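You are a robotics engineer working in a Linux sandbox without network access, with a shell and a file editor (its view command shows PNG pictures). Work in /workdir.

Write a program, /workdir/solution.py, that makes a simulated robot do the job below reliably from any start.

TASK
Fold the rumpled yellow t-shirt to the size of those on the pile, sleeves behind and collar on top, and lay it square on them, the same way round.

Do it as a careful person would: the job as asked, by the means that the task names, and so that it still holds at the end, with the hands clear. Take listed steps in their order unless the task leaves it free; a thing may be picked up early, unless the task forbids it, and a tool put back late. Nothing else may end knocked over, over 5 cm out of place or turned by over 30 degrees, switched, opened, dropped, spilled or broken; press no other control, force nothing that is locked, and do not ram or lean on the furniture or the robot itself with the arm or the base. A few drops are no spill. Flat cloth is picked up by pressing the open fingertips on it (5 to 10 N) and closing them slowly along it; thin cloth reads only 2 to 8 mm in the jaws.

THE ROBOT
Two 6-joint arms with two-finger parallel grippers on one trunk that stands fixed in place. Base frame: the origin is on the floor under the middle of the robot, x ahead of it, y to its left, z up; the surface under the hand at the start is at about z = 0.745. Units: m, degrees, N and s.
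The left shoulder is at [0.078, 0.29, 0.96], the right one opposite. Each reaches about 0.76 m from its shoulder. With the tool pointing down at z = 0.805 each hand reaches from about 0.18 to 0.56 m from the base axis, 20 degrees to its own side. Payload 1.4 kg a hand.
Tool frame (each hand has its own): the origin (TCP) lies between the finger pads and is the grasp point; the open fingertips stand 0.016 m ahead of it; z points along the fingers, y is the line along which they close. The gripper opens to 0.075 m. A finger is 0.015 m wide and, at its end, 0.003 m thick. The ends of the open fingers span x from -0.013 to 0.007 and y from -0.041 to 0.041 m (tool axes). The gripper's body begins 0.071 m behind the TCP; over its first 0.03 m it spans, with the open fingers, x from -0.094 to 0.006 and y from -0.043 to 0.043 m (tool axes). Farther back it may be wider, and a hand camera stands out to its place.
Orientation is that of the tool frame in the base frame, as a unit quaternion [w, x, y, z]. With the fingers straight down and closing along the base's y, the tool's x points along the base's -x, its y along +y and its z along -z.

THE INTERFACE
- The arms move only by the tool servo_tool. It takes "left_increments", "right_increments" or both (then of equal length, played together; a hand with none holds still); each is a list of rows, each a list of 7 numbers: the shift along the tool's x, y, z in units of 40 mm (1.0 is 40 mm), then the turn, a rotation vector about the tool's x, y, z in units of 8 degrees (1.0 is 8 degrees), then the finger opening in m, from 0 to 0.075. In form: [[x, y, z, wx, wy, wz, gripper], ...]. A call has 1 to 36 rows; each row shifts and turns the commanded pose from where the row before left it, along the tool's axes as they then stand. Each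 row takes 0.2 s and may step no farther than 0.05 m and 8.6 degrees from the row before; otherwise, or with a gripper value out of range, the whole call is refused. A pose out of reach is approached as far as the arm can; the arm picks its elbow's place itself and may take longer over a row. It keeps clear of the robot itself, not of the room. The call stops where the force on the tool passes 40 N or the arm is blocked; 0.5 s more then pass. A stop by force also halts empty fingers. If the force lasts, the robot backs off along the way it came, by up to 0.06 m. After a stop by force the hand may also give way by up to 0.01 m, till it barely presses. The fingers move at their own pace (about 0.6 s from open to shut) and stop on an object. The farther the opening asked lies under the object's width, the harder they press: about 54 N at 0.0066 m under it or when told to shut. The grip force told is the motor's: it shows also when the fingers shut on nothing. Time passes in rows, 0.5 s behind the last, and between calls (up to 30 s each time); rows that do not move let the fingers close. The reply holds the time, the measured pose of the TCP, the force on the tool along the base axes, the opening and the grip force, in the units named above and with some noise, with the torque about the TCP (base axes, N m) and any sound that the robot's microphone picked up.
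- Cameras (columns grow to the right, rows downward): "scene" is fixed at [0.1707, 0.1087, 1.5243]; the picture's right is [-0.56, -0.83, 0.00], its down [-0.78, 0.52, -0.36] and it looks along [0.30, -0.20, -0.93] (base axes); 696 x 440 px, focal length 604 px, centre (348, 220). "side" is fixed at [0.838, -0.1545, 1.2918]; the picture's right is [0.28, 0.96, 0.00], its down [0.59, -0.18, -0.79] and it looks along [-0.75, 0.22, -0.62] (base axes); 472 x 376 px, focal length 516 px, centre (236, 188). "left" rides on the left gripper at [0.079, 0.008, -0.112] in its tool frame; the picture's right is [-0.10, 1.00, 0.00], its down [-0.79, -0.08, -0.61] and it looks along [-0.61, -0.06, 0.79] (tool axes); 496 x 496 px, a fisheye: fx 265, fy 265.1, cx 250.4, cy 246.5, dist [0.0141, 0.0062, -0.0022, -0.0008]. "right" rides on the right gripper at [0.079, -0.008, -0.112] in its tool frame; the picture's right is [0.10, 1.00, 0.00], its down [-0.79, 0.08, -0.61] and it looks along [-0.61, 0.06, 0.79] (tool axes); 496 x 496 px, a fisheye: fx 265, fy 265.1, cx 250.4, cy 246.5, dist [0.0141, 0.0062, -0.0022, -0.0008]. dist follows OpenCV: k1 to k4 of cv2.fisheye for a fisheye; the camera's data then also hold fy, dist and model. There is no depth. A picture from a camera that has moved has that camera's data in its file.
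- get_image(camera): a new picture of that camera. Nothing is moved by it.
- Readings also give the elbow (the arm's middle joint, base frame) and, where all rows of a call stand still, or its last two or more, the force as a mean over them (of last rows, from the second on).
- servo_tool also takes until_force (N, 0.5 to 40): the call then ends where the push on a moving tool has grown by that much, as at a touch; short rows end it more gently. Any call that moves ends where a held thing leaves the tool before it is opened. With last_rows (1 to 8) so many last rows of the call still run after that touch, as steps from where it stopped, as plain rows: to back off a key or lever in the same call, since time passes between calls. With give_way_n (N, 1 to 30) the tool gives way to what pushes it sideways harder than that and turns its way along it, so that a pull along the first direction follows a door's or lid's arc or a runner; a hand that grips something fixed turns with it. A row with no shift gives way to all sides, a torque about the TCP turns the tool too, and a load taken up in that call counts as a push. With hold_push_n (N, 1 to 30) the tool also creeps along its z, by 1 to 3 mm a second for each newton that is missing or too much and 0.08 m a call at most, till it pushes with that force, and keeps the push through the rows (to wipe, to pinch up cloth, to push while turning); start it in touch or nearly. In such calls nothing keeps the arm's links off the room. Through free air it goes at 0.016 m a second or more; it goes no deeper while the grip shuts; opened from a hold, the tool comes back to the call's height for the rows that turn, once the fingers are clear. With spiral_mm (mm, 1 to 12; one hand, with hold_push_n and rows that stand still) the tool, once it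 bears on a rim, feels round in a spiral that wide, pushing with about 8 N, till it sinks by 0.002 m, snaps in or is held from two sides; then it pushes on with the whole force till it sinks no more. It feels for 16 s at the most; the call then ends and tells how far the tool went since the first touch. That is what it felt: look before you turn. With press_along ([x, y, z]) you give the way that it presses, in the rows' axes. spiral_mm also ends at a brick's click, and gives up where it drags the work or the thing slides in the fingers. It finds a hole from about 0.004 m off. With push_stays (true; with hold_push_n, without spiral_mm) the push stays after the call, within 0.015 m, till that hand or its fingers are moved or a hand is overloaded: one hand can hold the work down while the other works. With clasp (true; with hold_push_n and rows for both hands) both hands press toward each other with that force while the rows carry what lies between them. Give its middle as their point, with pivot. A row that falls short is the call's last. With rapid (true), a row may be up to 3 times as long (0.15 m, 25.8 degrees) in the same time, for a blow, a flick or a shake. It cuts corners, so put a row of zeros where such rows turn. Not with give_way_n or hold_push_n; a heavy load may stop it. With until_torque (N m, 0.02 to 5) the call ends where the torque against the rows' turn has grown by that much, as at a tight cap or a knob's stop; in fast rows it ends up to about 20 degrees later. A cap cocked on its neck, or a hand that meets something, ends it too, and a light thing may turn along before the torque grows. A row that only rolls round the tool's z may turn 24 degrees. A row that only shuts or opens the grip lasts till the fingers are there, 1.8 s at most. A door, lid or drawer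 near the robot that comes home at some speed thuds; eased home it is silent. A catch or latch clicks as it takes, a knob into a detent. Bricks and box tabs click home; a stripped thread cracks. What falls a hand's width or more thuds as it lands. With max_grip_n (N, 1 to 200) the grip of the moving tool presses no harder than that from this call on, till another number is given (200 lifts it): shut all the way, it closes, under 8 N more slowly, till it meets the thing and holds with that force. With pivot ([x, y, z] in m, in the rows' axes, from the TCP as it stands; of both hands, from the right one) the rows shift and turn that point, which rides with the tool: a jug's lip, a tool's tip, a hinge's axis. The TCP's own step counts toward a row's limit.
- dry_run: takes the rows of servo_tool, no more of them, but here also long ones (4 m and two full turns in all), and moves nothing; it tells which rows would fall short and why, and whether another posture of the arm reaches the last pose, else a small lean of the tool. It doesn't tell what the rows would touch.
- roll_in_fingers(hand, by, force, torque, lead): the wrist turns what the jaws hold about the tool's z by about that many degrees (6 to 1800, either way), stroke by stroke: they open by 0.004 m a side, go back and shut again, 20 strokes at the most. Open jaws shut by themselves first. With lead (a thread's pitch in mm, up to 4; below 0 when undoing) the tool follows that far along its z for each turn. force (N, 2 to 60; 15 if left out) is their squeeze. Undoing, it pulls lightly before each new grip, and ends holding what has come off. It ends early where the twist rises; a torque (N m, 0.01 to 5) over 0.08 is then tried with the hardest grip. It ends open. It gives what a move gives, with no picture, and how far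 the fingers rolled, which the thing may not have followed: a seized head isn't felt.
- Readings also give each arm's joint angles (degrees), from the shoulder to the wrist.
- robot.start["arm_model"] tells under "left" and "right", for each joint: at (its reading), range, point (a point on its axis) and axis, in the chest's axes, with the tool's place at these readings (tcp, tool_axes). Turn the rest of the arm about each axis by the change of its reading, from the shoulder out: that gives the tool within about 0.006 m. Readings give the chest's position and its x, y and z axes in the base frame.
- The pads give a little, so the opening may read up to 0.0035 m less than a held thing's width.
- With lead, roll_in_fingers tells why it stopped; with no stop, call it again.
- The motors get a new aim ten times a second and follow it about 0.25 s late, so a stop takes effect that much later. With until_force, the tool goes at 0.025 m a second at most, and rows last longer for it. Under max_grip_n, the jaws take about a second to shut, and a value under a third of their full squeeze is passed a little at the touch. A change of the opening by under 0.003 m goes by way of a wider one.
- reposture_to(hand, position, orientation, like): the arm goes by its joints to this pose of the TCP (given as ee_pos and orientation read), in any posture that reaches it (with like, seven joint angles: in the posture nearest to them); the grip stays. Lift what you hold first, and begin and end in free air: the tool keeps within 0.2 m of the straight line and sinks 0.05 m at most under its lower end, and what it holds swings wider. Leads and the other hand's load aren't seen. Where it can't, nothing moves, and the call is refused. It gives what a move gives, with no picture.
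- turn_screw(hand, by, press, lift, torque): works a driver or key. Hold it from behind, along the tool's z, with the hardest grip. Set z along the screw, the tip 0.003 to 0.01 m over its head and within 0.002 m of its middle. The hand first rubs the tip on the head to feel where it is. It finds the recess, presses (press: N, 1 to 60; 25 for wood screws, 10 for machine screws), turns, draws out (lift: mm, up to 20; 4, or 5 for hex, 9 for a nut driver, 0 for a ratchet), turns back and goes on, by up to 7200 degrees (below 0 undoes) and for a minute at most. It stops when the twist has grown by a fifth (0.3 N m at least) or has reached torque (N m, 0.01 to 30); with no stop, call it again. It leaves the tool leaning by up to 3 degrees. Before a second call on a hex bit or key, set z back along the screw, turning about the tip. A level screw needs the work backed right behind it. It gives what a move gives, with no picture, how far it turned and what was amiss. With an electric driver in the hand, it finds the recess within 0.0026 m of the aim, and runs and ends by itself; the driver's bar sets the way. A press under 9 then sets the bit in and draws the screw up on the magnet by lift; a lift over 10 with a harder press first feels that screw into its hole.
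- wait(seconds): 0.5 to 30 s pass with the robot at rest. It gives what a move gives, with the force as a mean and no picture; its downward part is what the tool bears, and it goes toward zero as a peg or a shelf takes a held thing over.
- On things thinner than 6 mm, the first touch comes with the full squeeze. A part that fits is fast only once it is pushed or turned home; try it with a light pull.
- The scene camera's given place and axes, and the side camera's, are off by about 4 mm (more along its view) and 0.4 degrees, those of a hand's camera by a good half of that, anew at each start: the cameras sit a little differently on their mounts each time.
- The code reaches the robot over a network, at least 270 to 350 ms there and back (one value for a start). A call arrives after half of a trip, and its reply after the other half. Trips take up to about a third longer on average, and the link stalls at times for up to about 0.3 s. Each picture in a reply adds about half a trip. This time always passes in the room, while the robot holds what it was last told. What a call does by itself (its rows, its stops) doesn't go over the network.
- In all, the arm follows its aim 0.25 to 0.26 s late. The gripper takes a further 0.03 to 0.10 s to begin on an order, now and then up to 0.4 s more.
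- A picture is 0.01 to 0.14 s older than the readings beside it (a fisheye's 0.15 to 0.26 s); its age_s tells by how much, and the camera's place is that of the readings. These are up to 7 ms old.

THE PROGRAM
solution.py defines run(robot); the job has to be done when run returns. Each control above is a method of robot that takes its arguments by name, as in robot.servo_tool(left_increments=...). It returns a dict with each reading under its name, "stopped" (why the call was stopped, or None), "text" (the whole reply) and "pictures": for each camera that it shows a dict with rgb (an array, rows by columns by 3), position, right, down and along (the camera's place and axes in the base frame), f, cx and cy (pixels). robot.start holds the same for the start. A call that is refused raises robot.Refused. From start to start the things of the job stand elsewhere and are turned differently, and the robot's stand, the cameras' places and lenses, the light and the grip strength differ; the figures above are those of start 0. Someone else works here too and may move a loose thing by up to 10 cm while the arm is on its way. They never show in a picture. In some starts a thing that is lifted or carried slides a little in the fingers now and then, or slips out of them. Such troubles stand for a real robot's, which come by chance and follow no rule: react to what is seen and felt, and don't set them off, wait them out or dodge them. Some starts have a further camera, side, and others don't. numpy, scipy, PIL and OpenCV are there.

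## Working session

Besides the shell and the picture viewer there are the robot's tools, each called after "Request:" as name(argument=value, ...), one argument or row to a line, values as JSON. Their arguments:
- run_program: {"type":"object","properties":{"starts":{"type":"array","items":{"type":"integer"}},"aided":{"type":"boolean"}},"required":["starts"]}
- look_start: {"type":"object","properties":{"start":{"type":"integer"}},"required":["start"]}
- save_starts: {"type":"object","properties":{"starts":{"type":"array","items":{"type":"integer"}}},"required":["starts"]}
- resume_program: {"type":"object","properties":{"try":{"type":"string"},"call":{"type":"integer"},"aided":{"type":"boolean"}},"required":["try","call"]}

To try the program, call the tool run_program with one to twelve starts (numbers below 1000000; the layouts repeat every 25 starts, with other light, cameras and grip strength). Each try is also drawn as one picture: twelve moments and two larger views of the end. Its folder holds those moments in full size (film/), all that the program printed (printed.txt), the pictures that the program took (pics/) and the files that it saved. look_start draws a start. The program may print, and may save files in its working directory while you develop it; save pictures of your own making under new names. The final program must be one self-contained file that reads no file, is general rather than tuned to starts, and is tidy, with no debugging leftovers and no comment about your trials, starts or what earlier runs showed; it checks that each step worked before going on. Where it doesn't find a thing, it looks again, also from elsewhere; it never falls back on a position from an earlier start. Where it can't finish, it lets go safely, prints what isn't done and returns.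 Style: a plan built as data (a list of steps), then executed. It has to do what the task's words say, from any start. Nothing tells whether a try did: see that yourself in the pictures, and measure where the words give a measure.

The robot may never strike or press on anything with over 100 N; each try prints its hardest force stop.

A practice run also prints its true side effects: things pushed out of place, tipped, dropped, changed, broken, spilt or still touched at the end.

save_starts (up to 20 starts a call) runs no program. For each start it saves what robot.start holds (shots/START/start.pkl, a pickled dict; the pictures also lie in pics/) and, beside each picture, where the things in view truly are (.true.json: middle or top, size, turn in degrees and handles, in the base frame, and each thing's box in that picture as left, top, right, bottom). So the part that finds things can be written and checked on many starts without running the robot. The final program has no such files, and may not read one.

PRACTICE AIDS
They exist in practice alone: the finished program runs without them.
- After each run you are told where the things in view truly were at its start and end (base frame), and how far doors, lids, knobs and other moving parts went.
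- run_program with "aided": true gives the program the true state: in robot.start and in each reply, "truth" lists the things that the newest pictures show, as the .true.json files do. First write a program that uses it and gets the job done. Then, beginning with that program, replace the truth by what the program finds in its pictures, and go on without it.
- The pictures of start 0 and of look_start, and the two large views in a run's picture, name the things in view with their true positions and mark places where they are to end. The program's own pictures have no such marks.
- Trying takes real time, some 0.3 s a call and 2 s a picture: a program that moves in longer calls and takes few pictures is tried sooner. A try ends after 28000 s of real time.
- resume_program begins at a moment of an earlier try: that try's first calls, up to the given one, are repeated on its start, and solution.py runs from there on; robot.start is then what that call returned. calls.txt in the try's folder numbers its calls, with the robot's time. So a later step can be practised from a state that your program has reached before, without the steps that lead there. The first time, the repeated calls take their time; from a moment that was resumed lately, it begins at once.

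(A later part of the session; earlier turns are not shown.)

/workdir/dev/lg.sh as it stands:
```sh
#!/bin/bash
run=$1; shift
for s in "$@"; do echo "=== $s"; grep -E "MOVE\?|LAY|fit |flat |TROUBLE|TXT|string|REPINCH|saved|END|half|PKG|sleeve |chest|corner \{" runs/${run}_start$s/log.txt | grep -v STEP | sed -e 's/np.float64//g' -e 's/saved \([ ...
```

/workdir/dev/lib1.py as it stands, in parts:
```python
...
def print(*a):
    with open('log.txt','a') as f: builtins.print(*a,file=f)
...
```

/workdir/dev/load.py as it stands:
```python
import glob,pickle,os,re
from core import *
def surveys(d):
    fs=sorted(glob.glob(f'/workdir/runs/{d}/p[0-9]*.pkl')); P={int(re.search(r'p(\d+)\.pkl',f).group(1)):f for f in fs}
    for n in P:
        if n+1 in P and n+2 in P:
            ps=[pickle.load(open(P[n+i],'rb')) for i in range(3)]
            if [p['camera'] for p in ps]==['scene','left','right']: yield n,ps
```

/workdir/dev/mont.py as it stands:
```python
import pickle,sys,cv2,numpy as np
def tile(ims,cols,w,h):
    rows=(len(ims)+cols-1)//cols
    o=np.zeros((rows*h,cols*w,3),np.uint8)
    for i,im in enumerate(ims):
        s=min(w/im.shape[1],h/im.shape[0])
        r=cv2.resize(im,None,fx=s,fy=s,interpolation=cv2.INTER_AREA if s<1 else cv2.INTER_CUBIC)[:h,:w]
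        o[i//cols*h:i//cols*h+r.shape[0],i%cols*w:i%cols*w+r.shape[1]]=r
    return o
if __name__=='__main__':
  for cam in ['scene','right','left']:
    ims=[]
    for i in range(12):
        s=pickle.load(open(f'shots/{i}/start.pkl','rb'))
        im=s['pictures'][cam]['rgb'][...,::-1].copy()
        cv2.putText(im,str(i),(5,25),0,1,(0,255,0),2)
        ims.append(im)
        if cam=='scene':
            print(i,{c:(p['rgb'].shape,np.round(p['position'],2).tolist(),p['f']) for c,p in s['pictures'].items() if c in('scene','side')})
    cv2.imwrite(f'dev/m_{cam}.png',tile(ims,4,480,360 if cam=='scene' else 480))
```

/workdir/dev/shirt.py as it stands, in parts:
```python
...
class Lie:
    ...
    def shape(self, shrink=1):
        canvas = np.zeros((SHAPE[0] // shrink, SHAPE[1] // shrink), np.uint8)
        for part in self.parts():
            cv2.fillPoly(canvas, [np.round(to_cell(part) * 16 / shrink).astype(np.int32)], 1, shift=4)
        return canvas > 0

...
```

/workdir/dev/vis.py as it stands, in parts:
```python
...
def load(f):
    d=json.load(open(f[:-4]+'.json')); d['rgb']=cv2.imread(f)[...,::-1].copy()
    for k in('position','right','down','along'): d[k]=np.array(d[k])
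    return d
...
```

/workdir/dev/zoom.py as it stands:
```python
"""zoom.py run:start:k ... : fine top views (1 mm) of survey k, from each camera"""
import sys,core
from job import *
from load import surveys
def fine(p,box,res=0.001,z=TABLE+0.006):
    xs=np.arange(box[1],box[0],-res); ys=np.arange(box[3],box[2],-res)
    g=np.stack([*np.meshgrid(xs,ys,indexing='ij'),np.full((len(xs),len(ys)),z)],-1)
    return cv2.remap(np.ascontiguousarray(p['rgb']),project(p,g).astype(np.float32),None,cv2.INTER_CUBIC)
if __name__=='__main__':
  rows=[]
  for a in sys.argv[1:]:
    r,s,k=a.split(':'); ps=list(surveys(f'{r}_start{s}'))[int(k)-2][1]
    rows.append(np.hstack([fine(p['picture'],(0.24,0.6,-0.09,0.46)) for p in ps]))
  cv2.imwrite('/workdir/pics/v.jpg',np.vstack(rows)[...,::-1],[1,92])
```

View /workdir/pics/v.jpg

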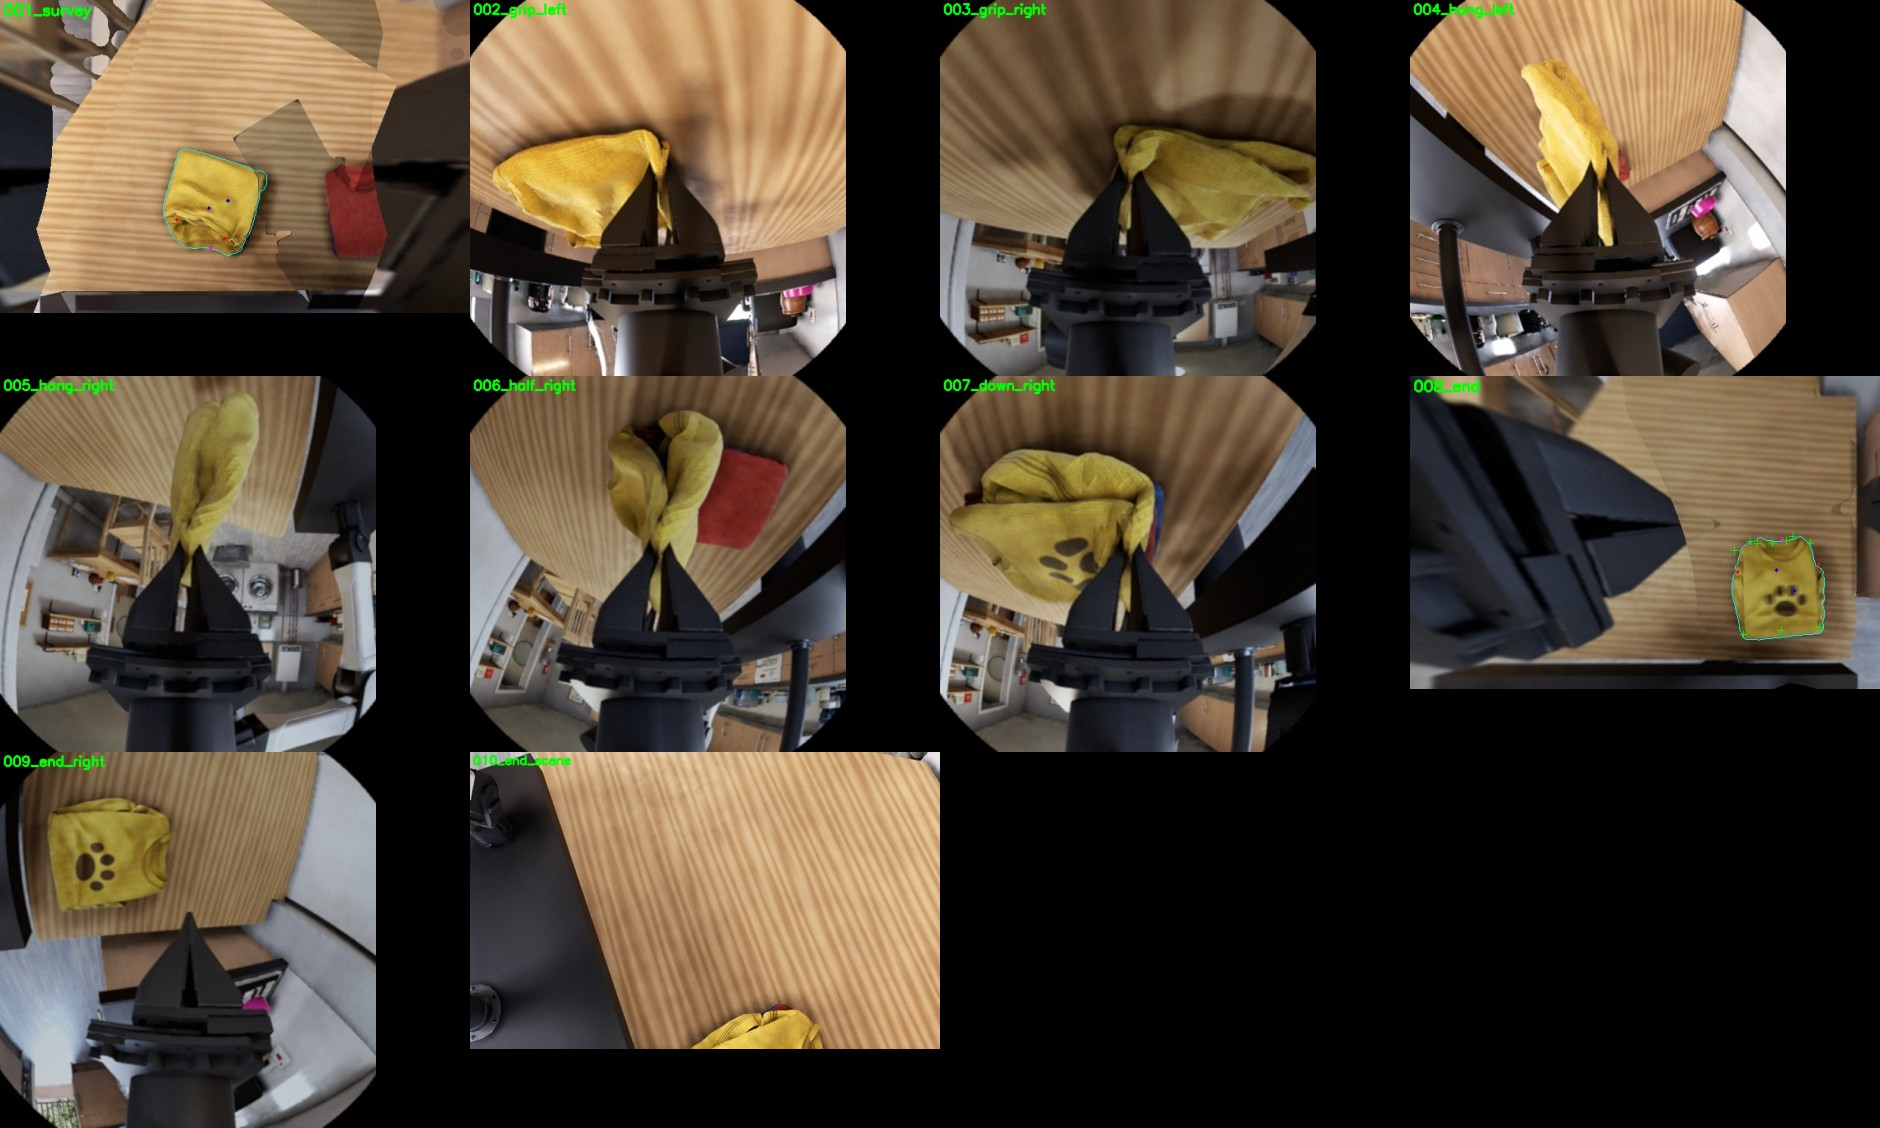

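```bash
cd /workdir/dev; ls ../runs/029_start104 ../runs/029_start104/film; cat > t17.py <<'EOF'
import sys,pickle,cv2,numpy as np
from zoom import fine
from mont import tile
def v(d,k,c,half,z,N=620):
    p=pickle.load(open(f'/workdir/runs/{d}/p{k:03d}.pkl','rb')); box=(c[0]-half,c[0]+half,c[1]-half,c[1]+half)
    return cv2.resize(fine(p['picture'],box,2*half/N,z),(N,N))[...,::-1]
d='029_start104'
ims=[v(d,113,(0.36,0.12),0.16,0.765),v(d,130,(0.35,-0.27),0.16,0.80),v(d,132,(0.35,-0.27),0.16,0.80)]
im=cv2.imread(f'/workdir/runs/{d}/film.png'); print(im.shape)
top=tile(ims,3,620,620); low=im[int(im.shape[0]*0.55):]; low=cv2.resize(low,None,fx=1860/low.shape[1],fy=1860/low.shape[1])
cv2.imwrite('/workdir/pics/v.jpg',np.vstack([top,low[:,:1860]]))
EOF
python3 t17.py
```

```text
../runs/029_start104:
calls.txt
d001_survey.jpg
d002_grip_left.jpg
d003_grip_right.jpg
d004_hang_left.jpg
d005_hang_right.jpg
d006_half_right.jpg
d007_down_right.jpg
d008_end.jpg
d009_end_right.jpg
d010_end_scene.jpg
film
film.png
j114.pkl
log.txt
p112.pkl
p113.pkl
p114.pkl
p118.pkl
p119.pkl
p121.pkl
p122.pkl
p125.pkl
p127.pkl
p130.pkl
p132.pkl
p134.pkl
pics
printed.txt
solution.py

../runs/029_start104/film:
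00_234s.png
01_248s.png
02_248s.png
03_250s.png
04_250s.png
05_264s.png
06_264s.png
07_280s.png
08_280s.png
09_288s.png
10_288s.png
11_288s.png
(1000, 1280, 3)
```

View /workdir/pics/v.jpg

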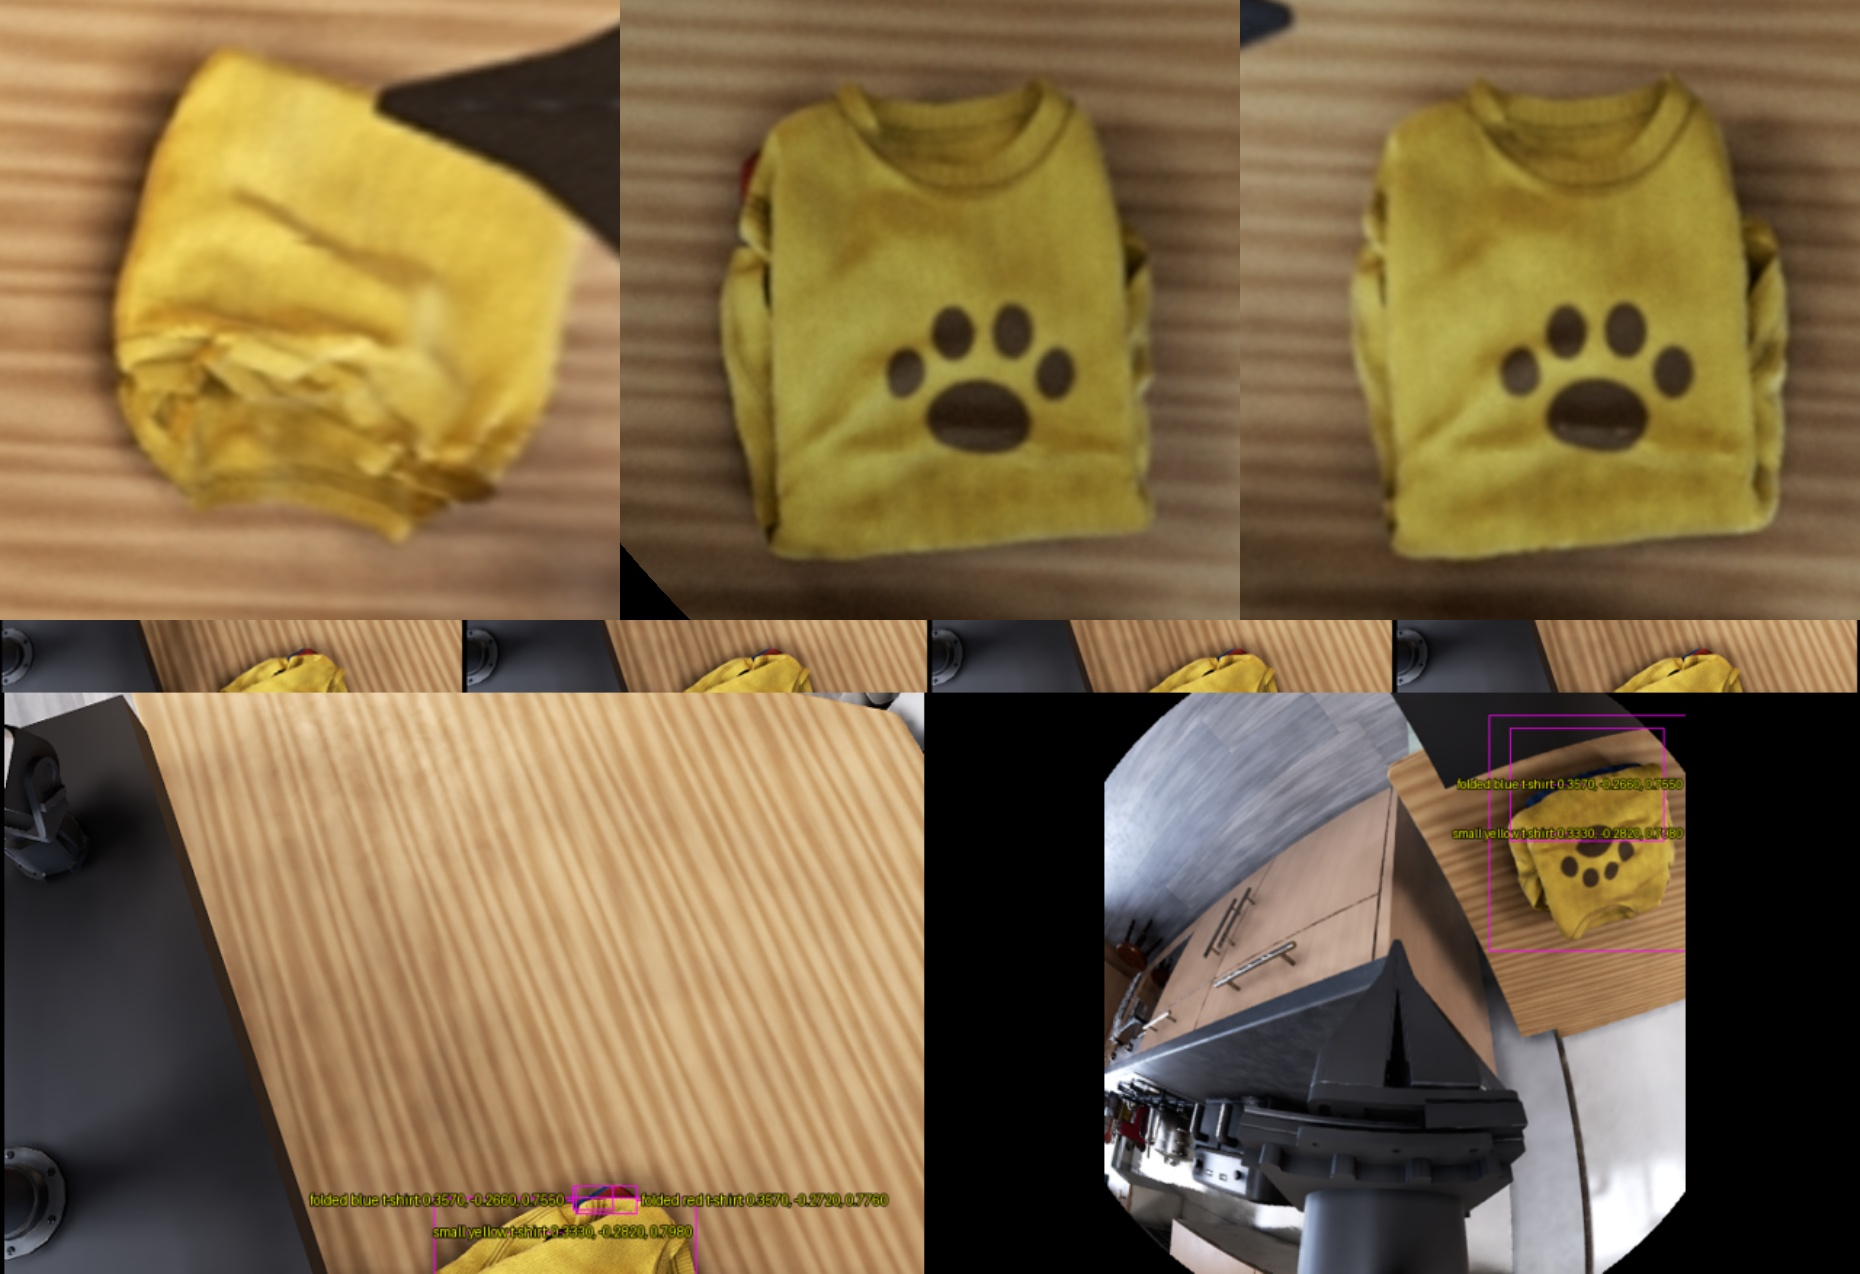

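```bash
cd /workdir/dev; cat prof.py; python3 prof.py 026:84:90 026:84:102 026:77:76 026:77:88 027:104:94 027:104:106 027:106:77 027:106:89; cat > t17.py <<'EOF'
import sys,pickle,cv2,numpy as np
from zoom import fine
from mont import tile
def v(d,k,c,half,z,N=465):
    p=pickle.load(open(f'/workdir/runs/{d}/p{k:03d}.pkl','rb')); box=(c[0]-half,c[0]+half,c[1]-half,c[1]+half)
    return cv2.resize(fine(p['picture'],box,2*half/N,z),(N,N))[...,::-1]
ims=[]
for ks in zip((78,90,102),(64,76,88),(82,94,106),(65,77,89)):
    for d,k in zip(('026_start84','026_start77','027_start104','027_start106'),ks): ims.append(v(d,k-1,(0.44,0.08),0.27,0.755))
cv2.imwrite('/workdir/pics/v.jpg',tile(ims,4,465,465))
EOF
python3 t17.py
```

```text
import sys
from job import *
import dbg
for a in sys.argv[1:]:
    r,s,k=a.split(':')
    j=dbg.revive(Job,None,f'{r}_start{s}',int(k))
    side,down=j.frame.measure(cells_of(j.mask))
    print(a,'down',down.min().round(3),down.max().round(3))
    for d in np.arange(0.03,down.max(),0.04):
        x=side[abs(down-d)<0.004]
        if len(x): print(f'   {d:.2f}: {x.min():.3f} {x.max():.3f}  w {np.ptp(x):.3f}')
026:84:90 down -0.008 0.439
   0.03: -0.082 0.094  w 0.176
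   0.07: -0.086 0.099  w 0.185
   0.11: -0.089 0.103  w 0.193
   0.15: -0.094 0.108  w 0.202
   0.19: -0.097 0.108  w 0.206
   0.23: -0.101 0.112  w 0.213
   0.27: -0.106 0.118  w 0.224
   0.31: -0.126 0.121  w 0.247
   0.35: -0.146 0.126  w 0.272
   0.39: -0.159 0.131  w 0.290
   0.43: -0.017 0.129  w 0.146
026:84:102 down 0.0 0.437
   0.03: -0.089 0.082  w 0.171
   0.07: -0.093 0.092  w 0.184
   0.11: -0.096 0.104  w 0.200
   0.15: -0.096 0.107  w 0.203
   0.19: -0.099 0.107  w 0.206
   0.23: -0.102 0.105  w 0.207
   0.27: -0.102 0.106  w 0.209
   0.31: -0.102 0.107  w 0.208
   0.35: -0.103 0.102  w 0.205
   0.39: -0.103 0.098  w 0.201
   0.43: -0.103 0.091  w 0.194
026:77:76 down -0.002 0.435
   0.03: -0.091 0.082  w 0.174
   0.07: -0.090 0.082  w 0.172
   0.11: -0.092 0.084  w 0.176
   0.15: -0.095 0.086  w 0.181
   0.19: -0.100 0.091  w 0.192
   0.23: -0.103 0.093  w 0.196
   0.27: -0.109 0.109  w 0.217
   0.31: -0.112 0.124  w 0.236
   0.35: -0.118 0.148  w 0.265
   0.39: -0.119 0.154  w 0.274
   0.43: -0.118 -0.093  w 0.025
026:77:88 down 0.0 0.453
   0.03: -0.076 0.091  w 0.167
   0.07: -0.079 0.093  w 0.173
   0.11: -0.084 0.092  w 0.176
   0.15: -0.092 0.091  w 0.183
   0.19: -0.100 0.091  w 0.190
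   0.23: -0.101 0.090  w 0.190
   0.27: -0.097 0.088  w 0.185
   0.31: -0.094 0.088  w 0.182
   0.35: -0.093 0.087  w 0.180
   0.39: -0.089 0.085  w 0.174
   0.43: -0.080 0.080  w 0.161
027:104:94 down -0.001 0.43
   0.03: -0.097 0.079  w 0.176
   0.07: -0.116 0.083  w 0.198
   0.11: -0.092 0.088  w 0.180
   0.15: -0.094 0.090  w 0.184
   0.19: -0.097 0.094  w 0.191
   0.23: -0.100 0.102  w 0.203
   0.27: -0.107 0.129  w 0.236
   0.31: -0.115 0.144  w 0.259
   0.35: -0.117 0.152  w 0.269
   0.39: -0.120 0.153  w 0.273
   0.43: -0.113 -0.095  w 0.018
027:104:106 down 0.008 0.449
   0.03: -0.086 0.077  w 0.163
   0.07: -0.113 0.088  w 0.200
   0.11: -0.095 0.090  w 0.185
   0.15: -0.094 0.089  w 0.183
   0.19: -0.098 0.092  w 0.190
   0.23: -0.103 0.099  w 0.202
   0.27: -0.109 0.100  w 0.208
   0.31: -0.111 0.097  w 0.209
   0.35: -0.110 0.091  w 0.201
   0.39: -0.099 0.082  w 0.181
   0.43: -0.091 0.079  w 0.170
027:106:77 down -0.007 0.416
   0.03: -0.073 0.092  w 0.165
   0.07: -0.077 0.087  w 0.164
   0.11: -0.081 0.078  w 0.159
   0.15: -0.087 0.083  w 0.171
   0.19: -0.095 0.085  w 0.180
   0.23: -0.103 0.095  w 0.198
   0.27: -0.110 0.110  w 0.220
   0.31: -0.116 0.131  w 0.247
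   0.35: -0.142 0.153  w 0.294
   0.39: -0.150 0.155  w 0.305
027:106:89 down 0.01 0.453
   0.03: -0.067 0.069  w 0.136
   0.07: -0.072 0.092  w 0.164
   0.11: -0.078 0.086  w 0.163
   0.15: -0.083 0.079  w 0.163
   0.19: -0.090 0.081  w 0.170
   0.23: -0.094 0.083  w 0.177
   0.27: -0.100 0.081  w 0.181
   0.31: -0.102 0.080  w 0.181
   0.35: -0.103 0.078  w 0.180
   0.39: -0.108 0.074  w 0.182
   0.43: -0.109 0.075  w 0.184
```

View /workdir/pics/v.jpg

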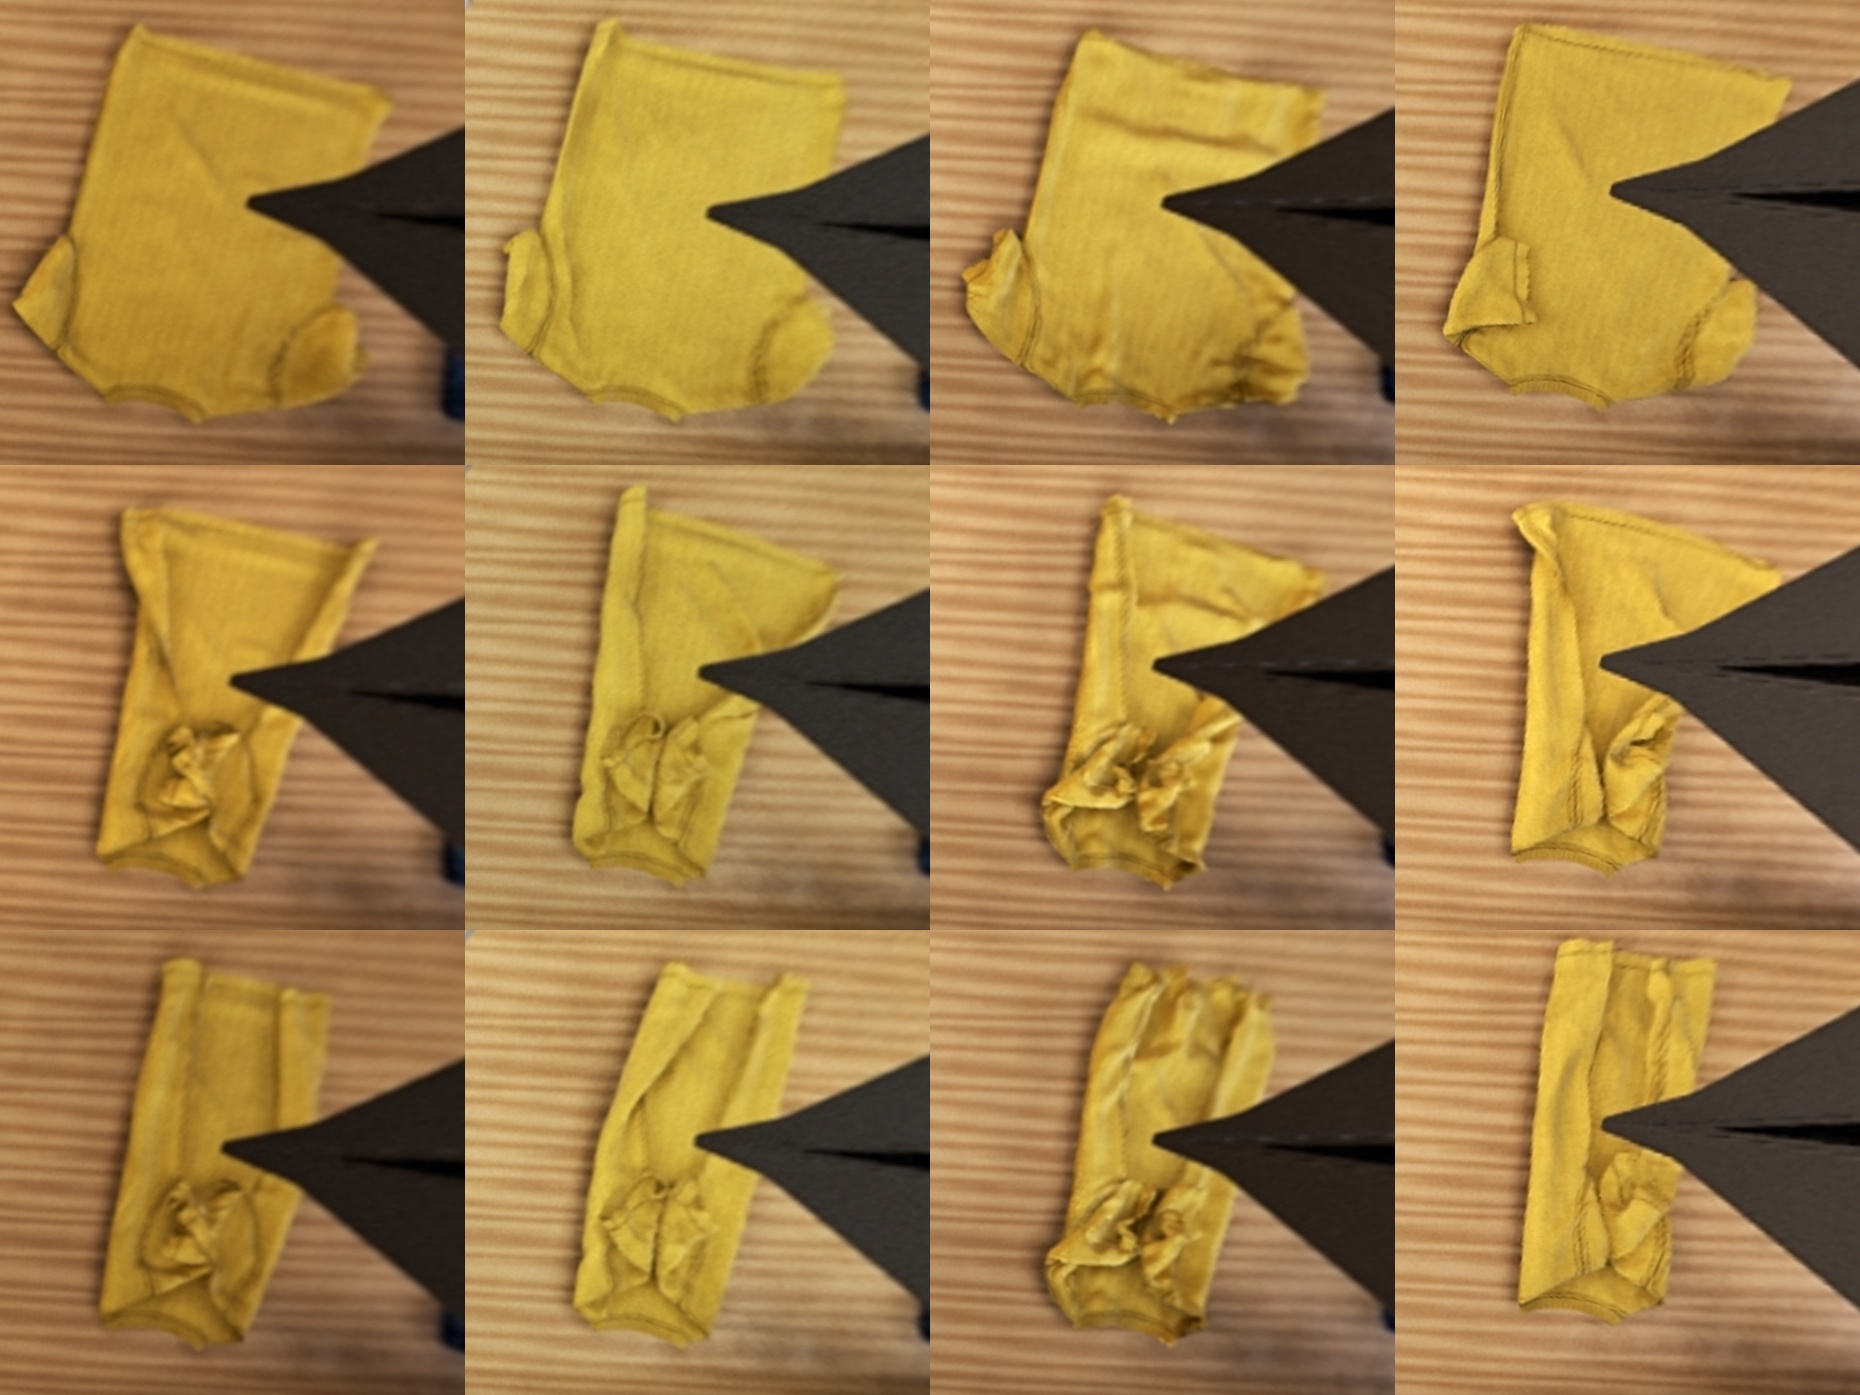

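```bash
cd /workdir; W=150 dev/lg.sh 027 100 101 103 107; SEL='*survey' SC=0.5 COLS=11 python3 dev/surv.py 027 100 101 103 107; cat dev/surv.py
```

```text
=== 100
[1]
[2] MOVE? string {left: [0.318, 0.254]}
[3] string 0.238 MOVE? string {left: [0.54, 0.336]}
[4] string 0.448 MOVE? ends {left: [0.316, 0.428], right: [0.39, -0.014]} LAY ends 0.452
[5] fit 0.91 0.105 -39 134 0.09 {(hem, 1): [0.275, 0.403], (cuff, 1): [0.578, 0.308], (cuff, -1): [0.289, -0.064]} 0 MOVE? cuffs {left: [0.578, 0.308], right: [0.289, -0.064]} LAY cuffs 0.469
[6] fit 0.92 0.106 180 272 0.07 {(hem, 1): [0.578, 0.03], (hem, -1): [0.585, 0.323], (cuff, 1): [0.287, -0.089], (cuff, -1): [0.265, 0.405]} 0 MOVE? away {left: [0.586, 0.323], right: [0.578, 0.03]} LAY away 0.301
[7] [8]
[9] flat 0.911 0.984 0.944 0.14 ([0.223, 0.145]), head=(168.632)) 26 fit 0.94 0.14 169 0 1.0 {(hem, 1): [0.608, -0.093], (hem, -1): [0.683, 0.204], (cuff, 1): [0.301, -0.073], (cuff, -1): [0.386, 0.33]} 26 MOVE? aside {left: [0.683, 0.203], right: [0.607, -0.093]} LAY aside 0.303
[10] MOVE? away {left: [0.284, -0.015], right: [0.574, 0.016]} LAY away 0.271
[11] [12]
[13] flat 0.831 0.969 0.85 0.123 ([0.244, 0.141]), head=(168.890)) 0 fit 0.93 0.123 167 174 0.13 {(hem, 1): [0.634, -0.088], (cuff, 1): [0.314, -0.048]} 0 MOVE? side {left: [0.314, -0.048], right: [0.634, -0.088]} TXT [left hand out of reach, approached as far as the arm can: row 5 (row 5: the arm would meet the other arm; short by 0.009 m and 1.0 degrees)] REPINCH [left, right] TXT [left hand out of reach, approached as far as the arm can: row 4 (row 4: the arm would meet the other arm; short by 0.032 m and 0.0 degrees)] TROUBLE a pose was out of reach TXT [left hand out of reach, approached as far as the arm can: row 4 (row 4: the arm would meet the other arm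; short by 0.017 m and 0.0 degrees), r
[14] flat 0.831 0.968 0.848 0.123 ([0.244 , 0.140]), head=(168.908)) 0 fit 0.93 0.123 166 174 0.13 {(hem, 1): [0.634, -0.088], (cuff, 1): [0.313, -0.048]} 0 MOVE? side {left: [0.313, -0.048], right: [0.634, -0.088]} MOVE? side {left: [0.634, -0.088], right: [0.313, -0.048]} MOVE? apex {left: [0.256, 0.202], right: [0.284, -0.04]} LAY apex 0.26
[15] flat 0.767 0.885 0.888 0.112 ([0.273, 0.193 ]), head=(162.611)) 0 fit 0.91 0.112 -1 352 0.09 {(hem, 1): [0.294, 0.249], (hem, -1): [0.287, 0.013], (cuff, -1): [0.6, -0.063]} 0 MOVE? side {left: [0.287, 0.013], right: [0.6, -0.063]} LAY side 0.319
[16] flat 0.81 0.76 0.91 0.118 ([0.472, 0.362]), head=(82.983)) 0 fit 0.91 0.118 80 278 0.13 {(hem, 1): [0.279, -0.036], (hem, -1): [0.561, -0.089], (cuff, 1): [0.263, 0.282], (cuff, -1): [0.659, 0.183]} 0 MOVE? away {left: [0.561, -0.089], right: [0.279, -0.036]} LAY away 0.263
[17] [18]
[19] flat 0.931 0.981 0.952 0.138 ([0.221, 0.179]), head=(163.373)) 0 sleeve 0.181 sleeve 0.226
[20] chest 0.876 corner {left: array([-0.148, 0.375]), right: array([0.11 , 0.415])}
[21] TROUBLE a corner of the hem is not where it should be 
=== 101
[1]
[2] MOVE? string {left: [0.502, 0.176]} REPINCH [left]
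[3] string 0.437 MOVE? ends {left: [0.316, 0.418], right: [0.466, 0.008]} TXT [stopped in row 15 (right hand): the force on the tool passed its limit at 40 N (the readings are from after the stop); the commanded pose is n REPINCH [left, right] LAY ends 0.484
[4] fit 0.91 0.083 51 34 0.03 {(hem, -1): [0.269, -0.114], (cuff, -1): [0.538, 0.063]} 0 MOVE? side {left: [0.538, 0.063], right: [0.269, -0.114]} LAY side 0.343
[5] flat 0.879 0.95 0.857 0.129 ([0.529, 0.343]), head=(68.727)) 0 fit 0.91 0.129 69 11 0.14 {(hem, -1): [0.504, -0.089], (cuff, -1): [0.695, 0.136]} 0 MOVE? apex {left: [0.474, 0.352], right: [0.698, 0.144]} MOVE? apex {left: [0.698, 0.144], right: [0.488, -0.09]} LAY apex 0.323
[6] flat 0.894 0.919 0.92 0.134 ([0.507, 0.348]), head=(74.737)) 21 fit 0.92 0.134 75 0 1.0 {(hem, 1): [0.264, -0.018], (hem, -1): [0.561, -0.092], (cuff, 1): [0.24, 0.311], (cuff, -1): [0.69, 0.146]} 21 MOVE? away {left: [0.264, -0.018], right: [0.562, -0.092]} LAY away 0.279 TXT [left hand out of reach, approached as far as the arm can: row 11 (row 11: joint 4 at its end (1 is at the shoulder); short by 0.01 m and 2.0 d TROUBLE a pose was out of reach
[7] MOVE? string {left: [0.412, 0.34]}
[8] string 0.489 MOVE? ends {left: [0.28, 0.456], right: [0.498, 0.018]} LAY ends 0.5
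[9] fit 0.89 0.076 140 299 -0.0 {(hem, 1): [0.29, -0.123], (hem, -1): [0.504, 0.111], (cuff, -1): [0.359, 0.325]} 5 MOVE? aside {left: [0.504, 0.11], right: [0.29, -0.123]} LAY aside 0.327
[10] MOVE? away {left: [0.272, 0.012], right: [0.566, 0.003]} LAY away 0.27
[11] [12]
[13] flat 0.78 0.863 0.832 0.114 ([0.266, 0.194]), head=(161.348)) 25 fit 0.95 0.114 160 186 0.1 {(hem, 1): [0.62, -0.08], (cuff, 1): [0.33, -0.055]} 25 MOVE? side {left: [0.33, -0.055], right: [0.62, -0.08]} REPINCH [right] TXT [left hand out of reach, approached as far as the arm can: row 2 (row 2: the arm would meet the other arm; short by 0.025 m and 0.0 degrees)] TROUBLE a pose was out of reach TXT [left hand out of reach, approached as far as the arm can: row 5 (row 5: the arm would meet the other arm; short by 0.027 m and 0.0 degrees)]
[14] flat 0.786 0.932 0.821 0.116 ([0.253, 0.158]), head=(159.568)) 26 
=== 103
[1]
[2] MOVE? string {left: [0.318, 0.248]}
[3] string 0.342 MOVE? string {left: [0.52, 0.144]}
[4] string 0.434 MOVE? ends {left: [0.298, 0.446], right: [0.314, 0.012]} LAY ends 0.409
[5] fit 0.91 0.107 -35 132 0.09 {(hem, 1): [0.244, 0.405], (cuff, 1): [0.571, 0.333], (cuff, -1): [0.276, -0.06]} 0 MOVE? cuffs {left: [0.571, 0.333], right: [0.276, -0.06]} LAY cuffs 0.456
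[6] flat 0.752 0.576 0.974 0.111 ([0.162, 0.154]), head=(-176.723)) 0 fit 0.96 0.111 -175 268 0.09 {(hem, 1): [0.588, 0.03], (hem, -1): [0.573, 0.328], (cuff, 1): [0.29, -0.095], (cuff, -1): [0.257, 0.401]} 0 MOVE? away {left: [0.573, 0.328], right: [0.587, 0.029]} LAY away 0.304
[7] [8]
[9] flat 0.916 0.982 0.939 0.143 ([0.224, 0.154]), head=(166.018)) 24 fit 0.95 0.143 166 0 1.0 {(hem, 1): [0.61, -0.103], (hem, -1): [0.676, 0.197], (cuff, 1): [0.321, -0.081], (cuff, -1): [0.431, 0.313]} 24 MOVE? aside {left: [0.675, 0.199], right: [0.61, -0.103]} LAY aside 0.305
[10] MOVE? away {left: [0.28, -0.005], right: [0.565, 0.012]} LAY away 0.284
[11] [12]
[13] fit 0.92 0.109 164 180 0.09 {(hem, 1): [0.627, -0.084], (cuff, 1): [0.335, -0.061]} 0 MOVE? side {left: [0.335, -0.061], right: [0.627, -0.084]} LAY side 0.387
[14] flat 0.886 0.982 0.868 0.135 ([0.463, 0.364]), head=(83.078)) 0 fit 0.96 0.135 83 10 0.15 {(hem, -1): [0.556, -0.083], (cuff, -1): [0.692, 0.228]} 0 MOVE? apex {left: [0.394, 0.372], right: [0.694, 0.234]} MOVE? apex {left: [0.694, 0.234], right: [0.532, -0.086]} LAY apex 0.342
[15] flat 0.925 0.984 0.888 0.138 ([0.488, 0.366]), head=(74.546)) 22 fit 0.96 0.138 75 0 1.0 {(hem, 1): [0.267, -0.011], (hem, -1): [0.522, -0.078], (cuff, 1): [0.22, 0.311], (cuff, -1): [0.678, 0.163]} 22 MOVE? away {left: [0.267, -0.011], right: [0.521, -0.078]} LAY away 0.267
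[16] [17]
[18] flat 0.899 0.985 0.863 0.133 ([0.237 , 0.129]), head=(170.842)) 0 fit 0.93 0.133 171 0 1.0 {(hem, 1): [0.626, -0.083], (hem, -1): [0.688, 0.192], (cuff, 1): [0.335, -0.12], (cuff, -1): [0.404, 0.339]} 0 MOVE? cuffs {left: [0.404, 0.339], right: [0.335, -0.12]} LAY cuffs 0.425
[19] flat 0.771 0.613 0.979 0.114 ([0.159, 0.142]), head=(-177.613)) 0 
=== 107
[1]
[2] MOVE? string {left: [0.474, 0.088]}
[3] string 0.353 MOVE? string {left: [0.366, 0.108]}
[4] string 0.448 MOVE? ends {left: [0.29, 0.45], right: [0.476, 0.042]} LAY ends 0.454
[5] MOVE? apex {left: [0.484, 0.09], right: [0.262, -0.11]} LAY apex 0.304
[6] flat 0.815 0.895 0.879 0.12 ([0.690, 0.087]), head=(-9.623)) 0 fit 0.88 0.12 -12 214 0.15 {(hem, 1): [0.289, 0.301], (hem, -1): [0.286, 0.012], (cuff, 1): [0.627, 0.312]} 0 MOVE? aside {left: [0.285, 0.3], right: [0.294, -0.0]} LAY aside 0.314
[7] MOVE? away {left: [0.274, 0.012], right: [0.586, -0.01]} LAY away 0.291
[8] [9]
[10] flat 0.825 0.958 0.834 0.121 ([0.252 , 0.150]), head=(163.940)) 0 fit 0.93 0.121 162 178 0.12 {(hem, 1): [0.622, -0.098], (cuff, 1): [0.318, -0.068]} 0 MOVE? side {left: [0.318, -0.068], right: [0.622, -0.098]} TXT [left hand out of reach, approached as far as the arm can: row 7 (row 7: the arm would meet the other arm; short by 0.05 m and 2.0 degrees), ri REPINCH [left, right] LAY side 0.389
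[11] flat 0.927 0.982 0.928 0.141 ([0.495, 0.357]), head=(81.214)) 0 fit 0.97 0.141 81 9 0.16 {(hem, 1): [0.303, -0.048], (hem, -1): [0.576, -0.088], (cuff, -1): [0.718, 0.21]} 0 MOVE? away {left: [0.576, -0.088], right: [0.297, -0.045]} LAY ends 0.243
[12] flat 0.834 0.927 0.861 0.123 ([0.660, 0.190]), head=(6.526)) 25 fit 0.9 0.123 2 170 0.14 {(hem, 1): [0.264, 0.284], (cuff, 1): [0.47, 0.355]} 25 MOVE? side {left: [0.264, 0.284], right: [0.47, 0.355]} MOVE? apex {left: [0.56, 0.358], right: [0.654, 0.12]} MOVE? string {left: [0.264, 0.284]}
[13] string 0.437 MOVE? ends {left: [0.326, 0.448], right: [0.502, 0.048]} LAY ends 0.475
[14] fit 0.92 0.095 -32 129 0.06 {(hem, 1): [0.263, 0.402], (cuff, 1): [0.528, 0.33], (cuff, -1): [0.285, -0.088]} 20 MOVE? cuffs {left: [0.528, 0.33], right: [0.285, -0.088]} LAY cuffs 0.477
[15] 
"""surv.py run starts... : one row of surveys per start"""
import sys,glob,cv2,numpy as np,os
run=sys.argv[1]; sel=os.environ.get('SEL','*'); last=int(os.environ.get('LAST',99)); sc=float(os.environ.get('SC',1.0))
dirs=[f'/workdir/runs/{run}_start{s}' for s in sys.argv[2:]] or sorted(glob.glob(f'/workdir/runs/{run}_*'))
box=eval(os.environ.get('BOX','(70,370,40,410)'))
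rows=[]
for d in dirs:
    ims=[]
    for f in sorted(glob.glob(d+f'/d{sel}.jpg'))[-last:]:
        im=cv2.imread(f)
        if im.shape[:2]==(380,570): im=im[box[0]:box[1],box[2]:box[3]]
        else: im=cv2.resize(im,(box[3]-box[2],box[1]-box[0]),interpolation=cv2.INTER_AREA)
        im=cv2.resize(im,None,fx=sc,fy=sc,interpolation=cv2.INTER_AREA if sc<1 else cv2.INTER_CUBIC)
        lab=d.split('start')[-1]+' '+os.path.basename(f)[1:-4]
        cv2.putText(im,lab,(3,14),0,0.45,(0,0,0),3); cv2.putText(im,lab,(3,14),0,0.45,(0,255,0),1)
        ims.append(im)
    if ims: rows.append(ims)
cols=int(os.environ.get('COLS',0))
if cols:
    flat=[i for r in rows for i in r]; rows=[flat[i:i+cols] for i in range(0,len(flat),cols)]
n=max(map(len,rows))
cv2.imwrite('/workdir/pics/v.jpg',np.vstack([np.hstack(r+[np.zeros_like(r[0])]*(n-len(r))) for r in rows]),[1,90])
```

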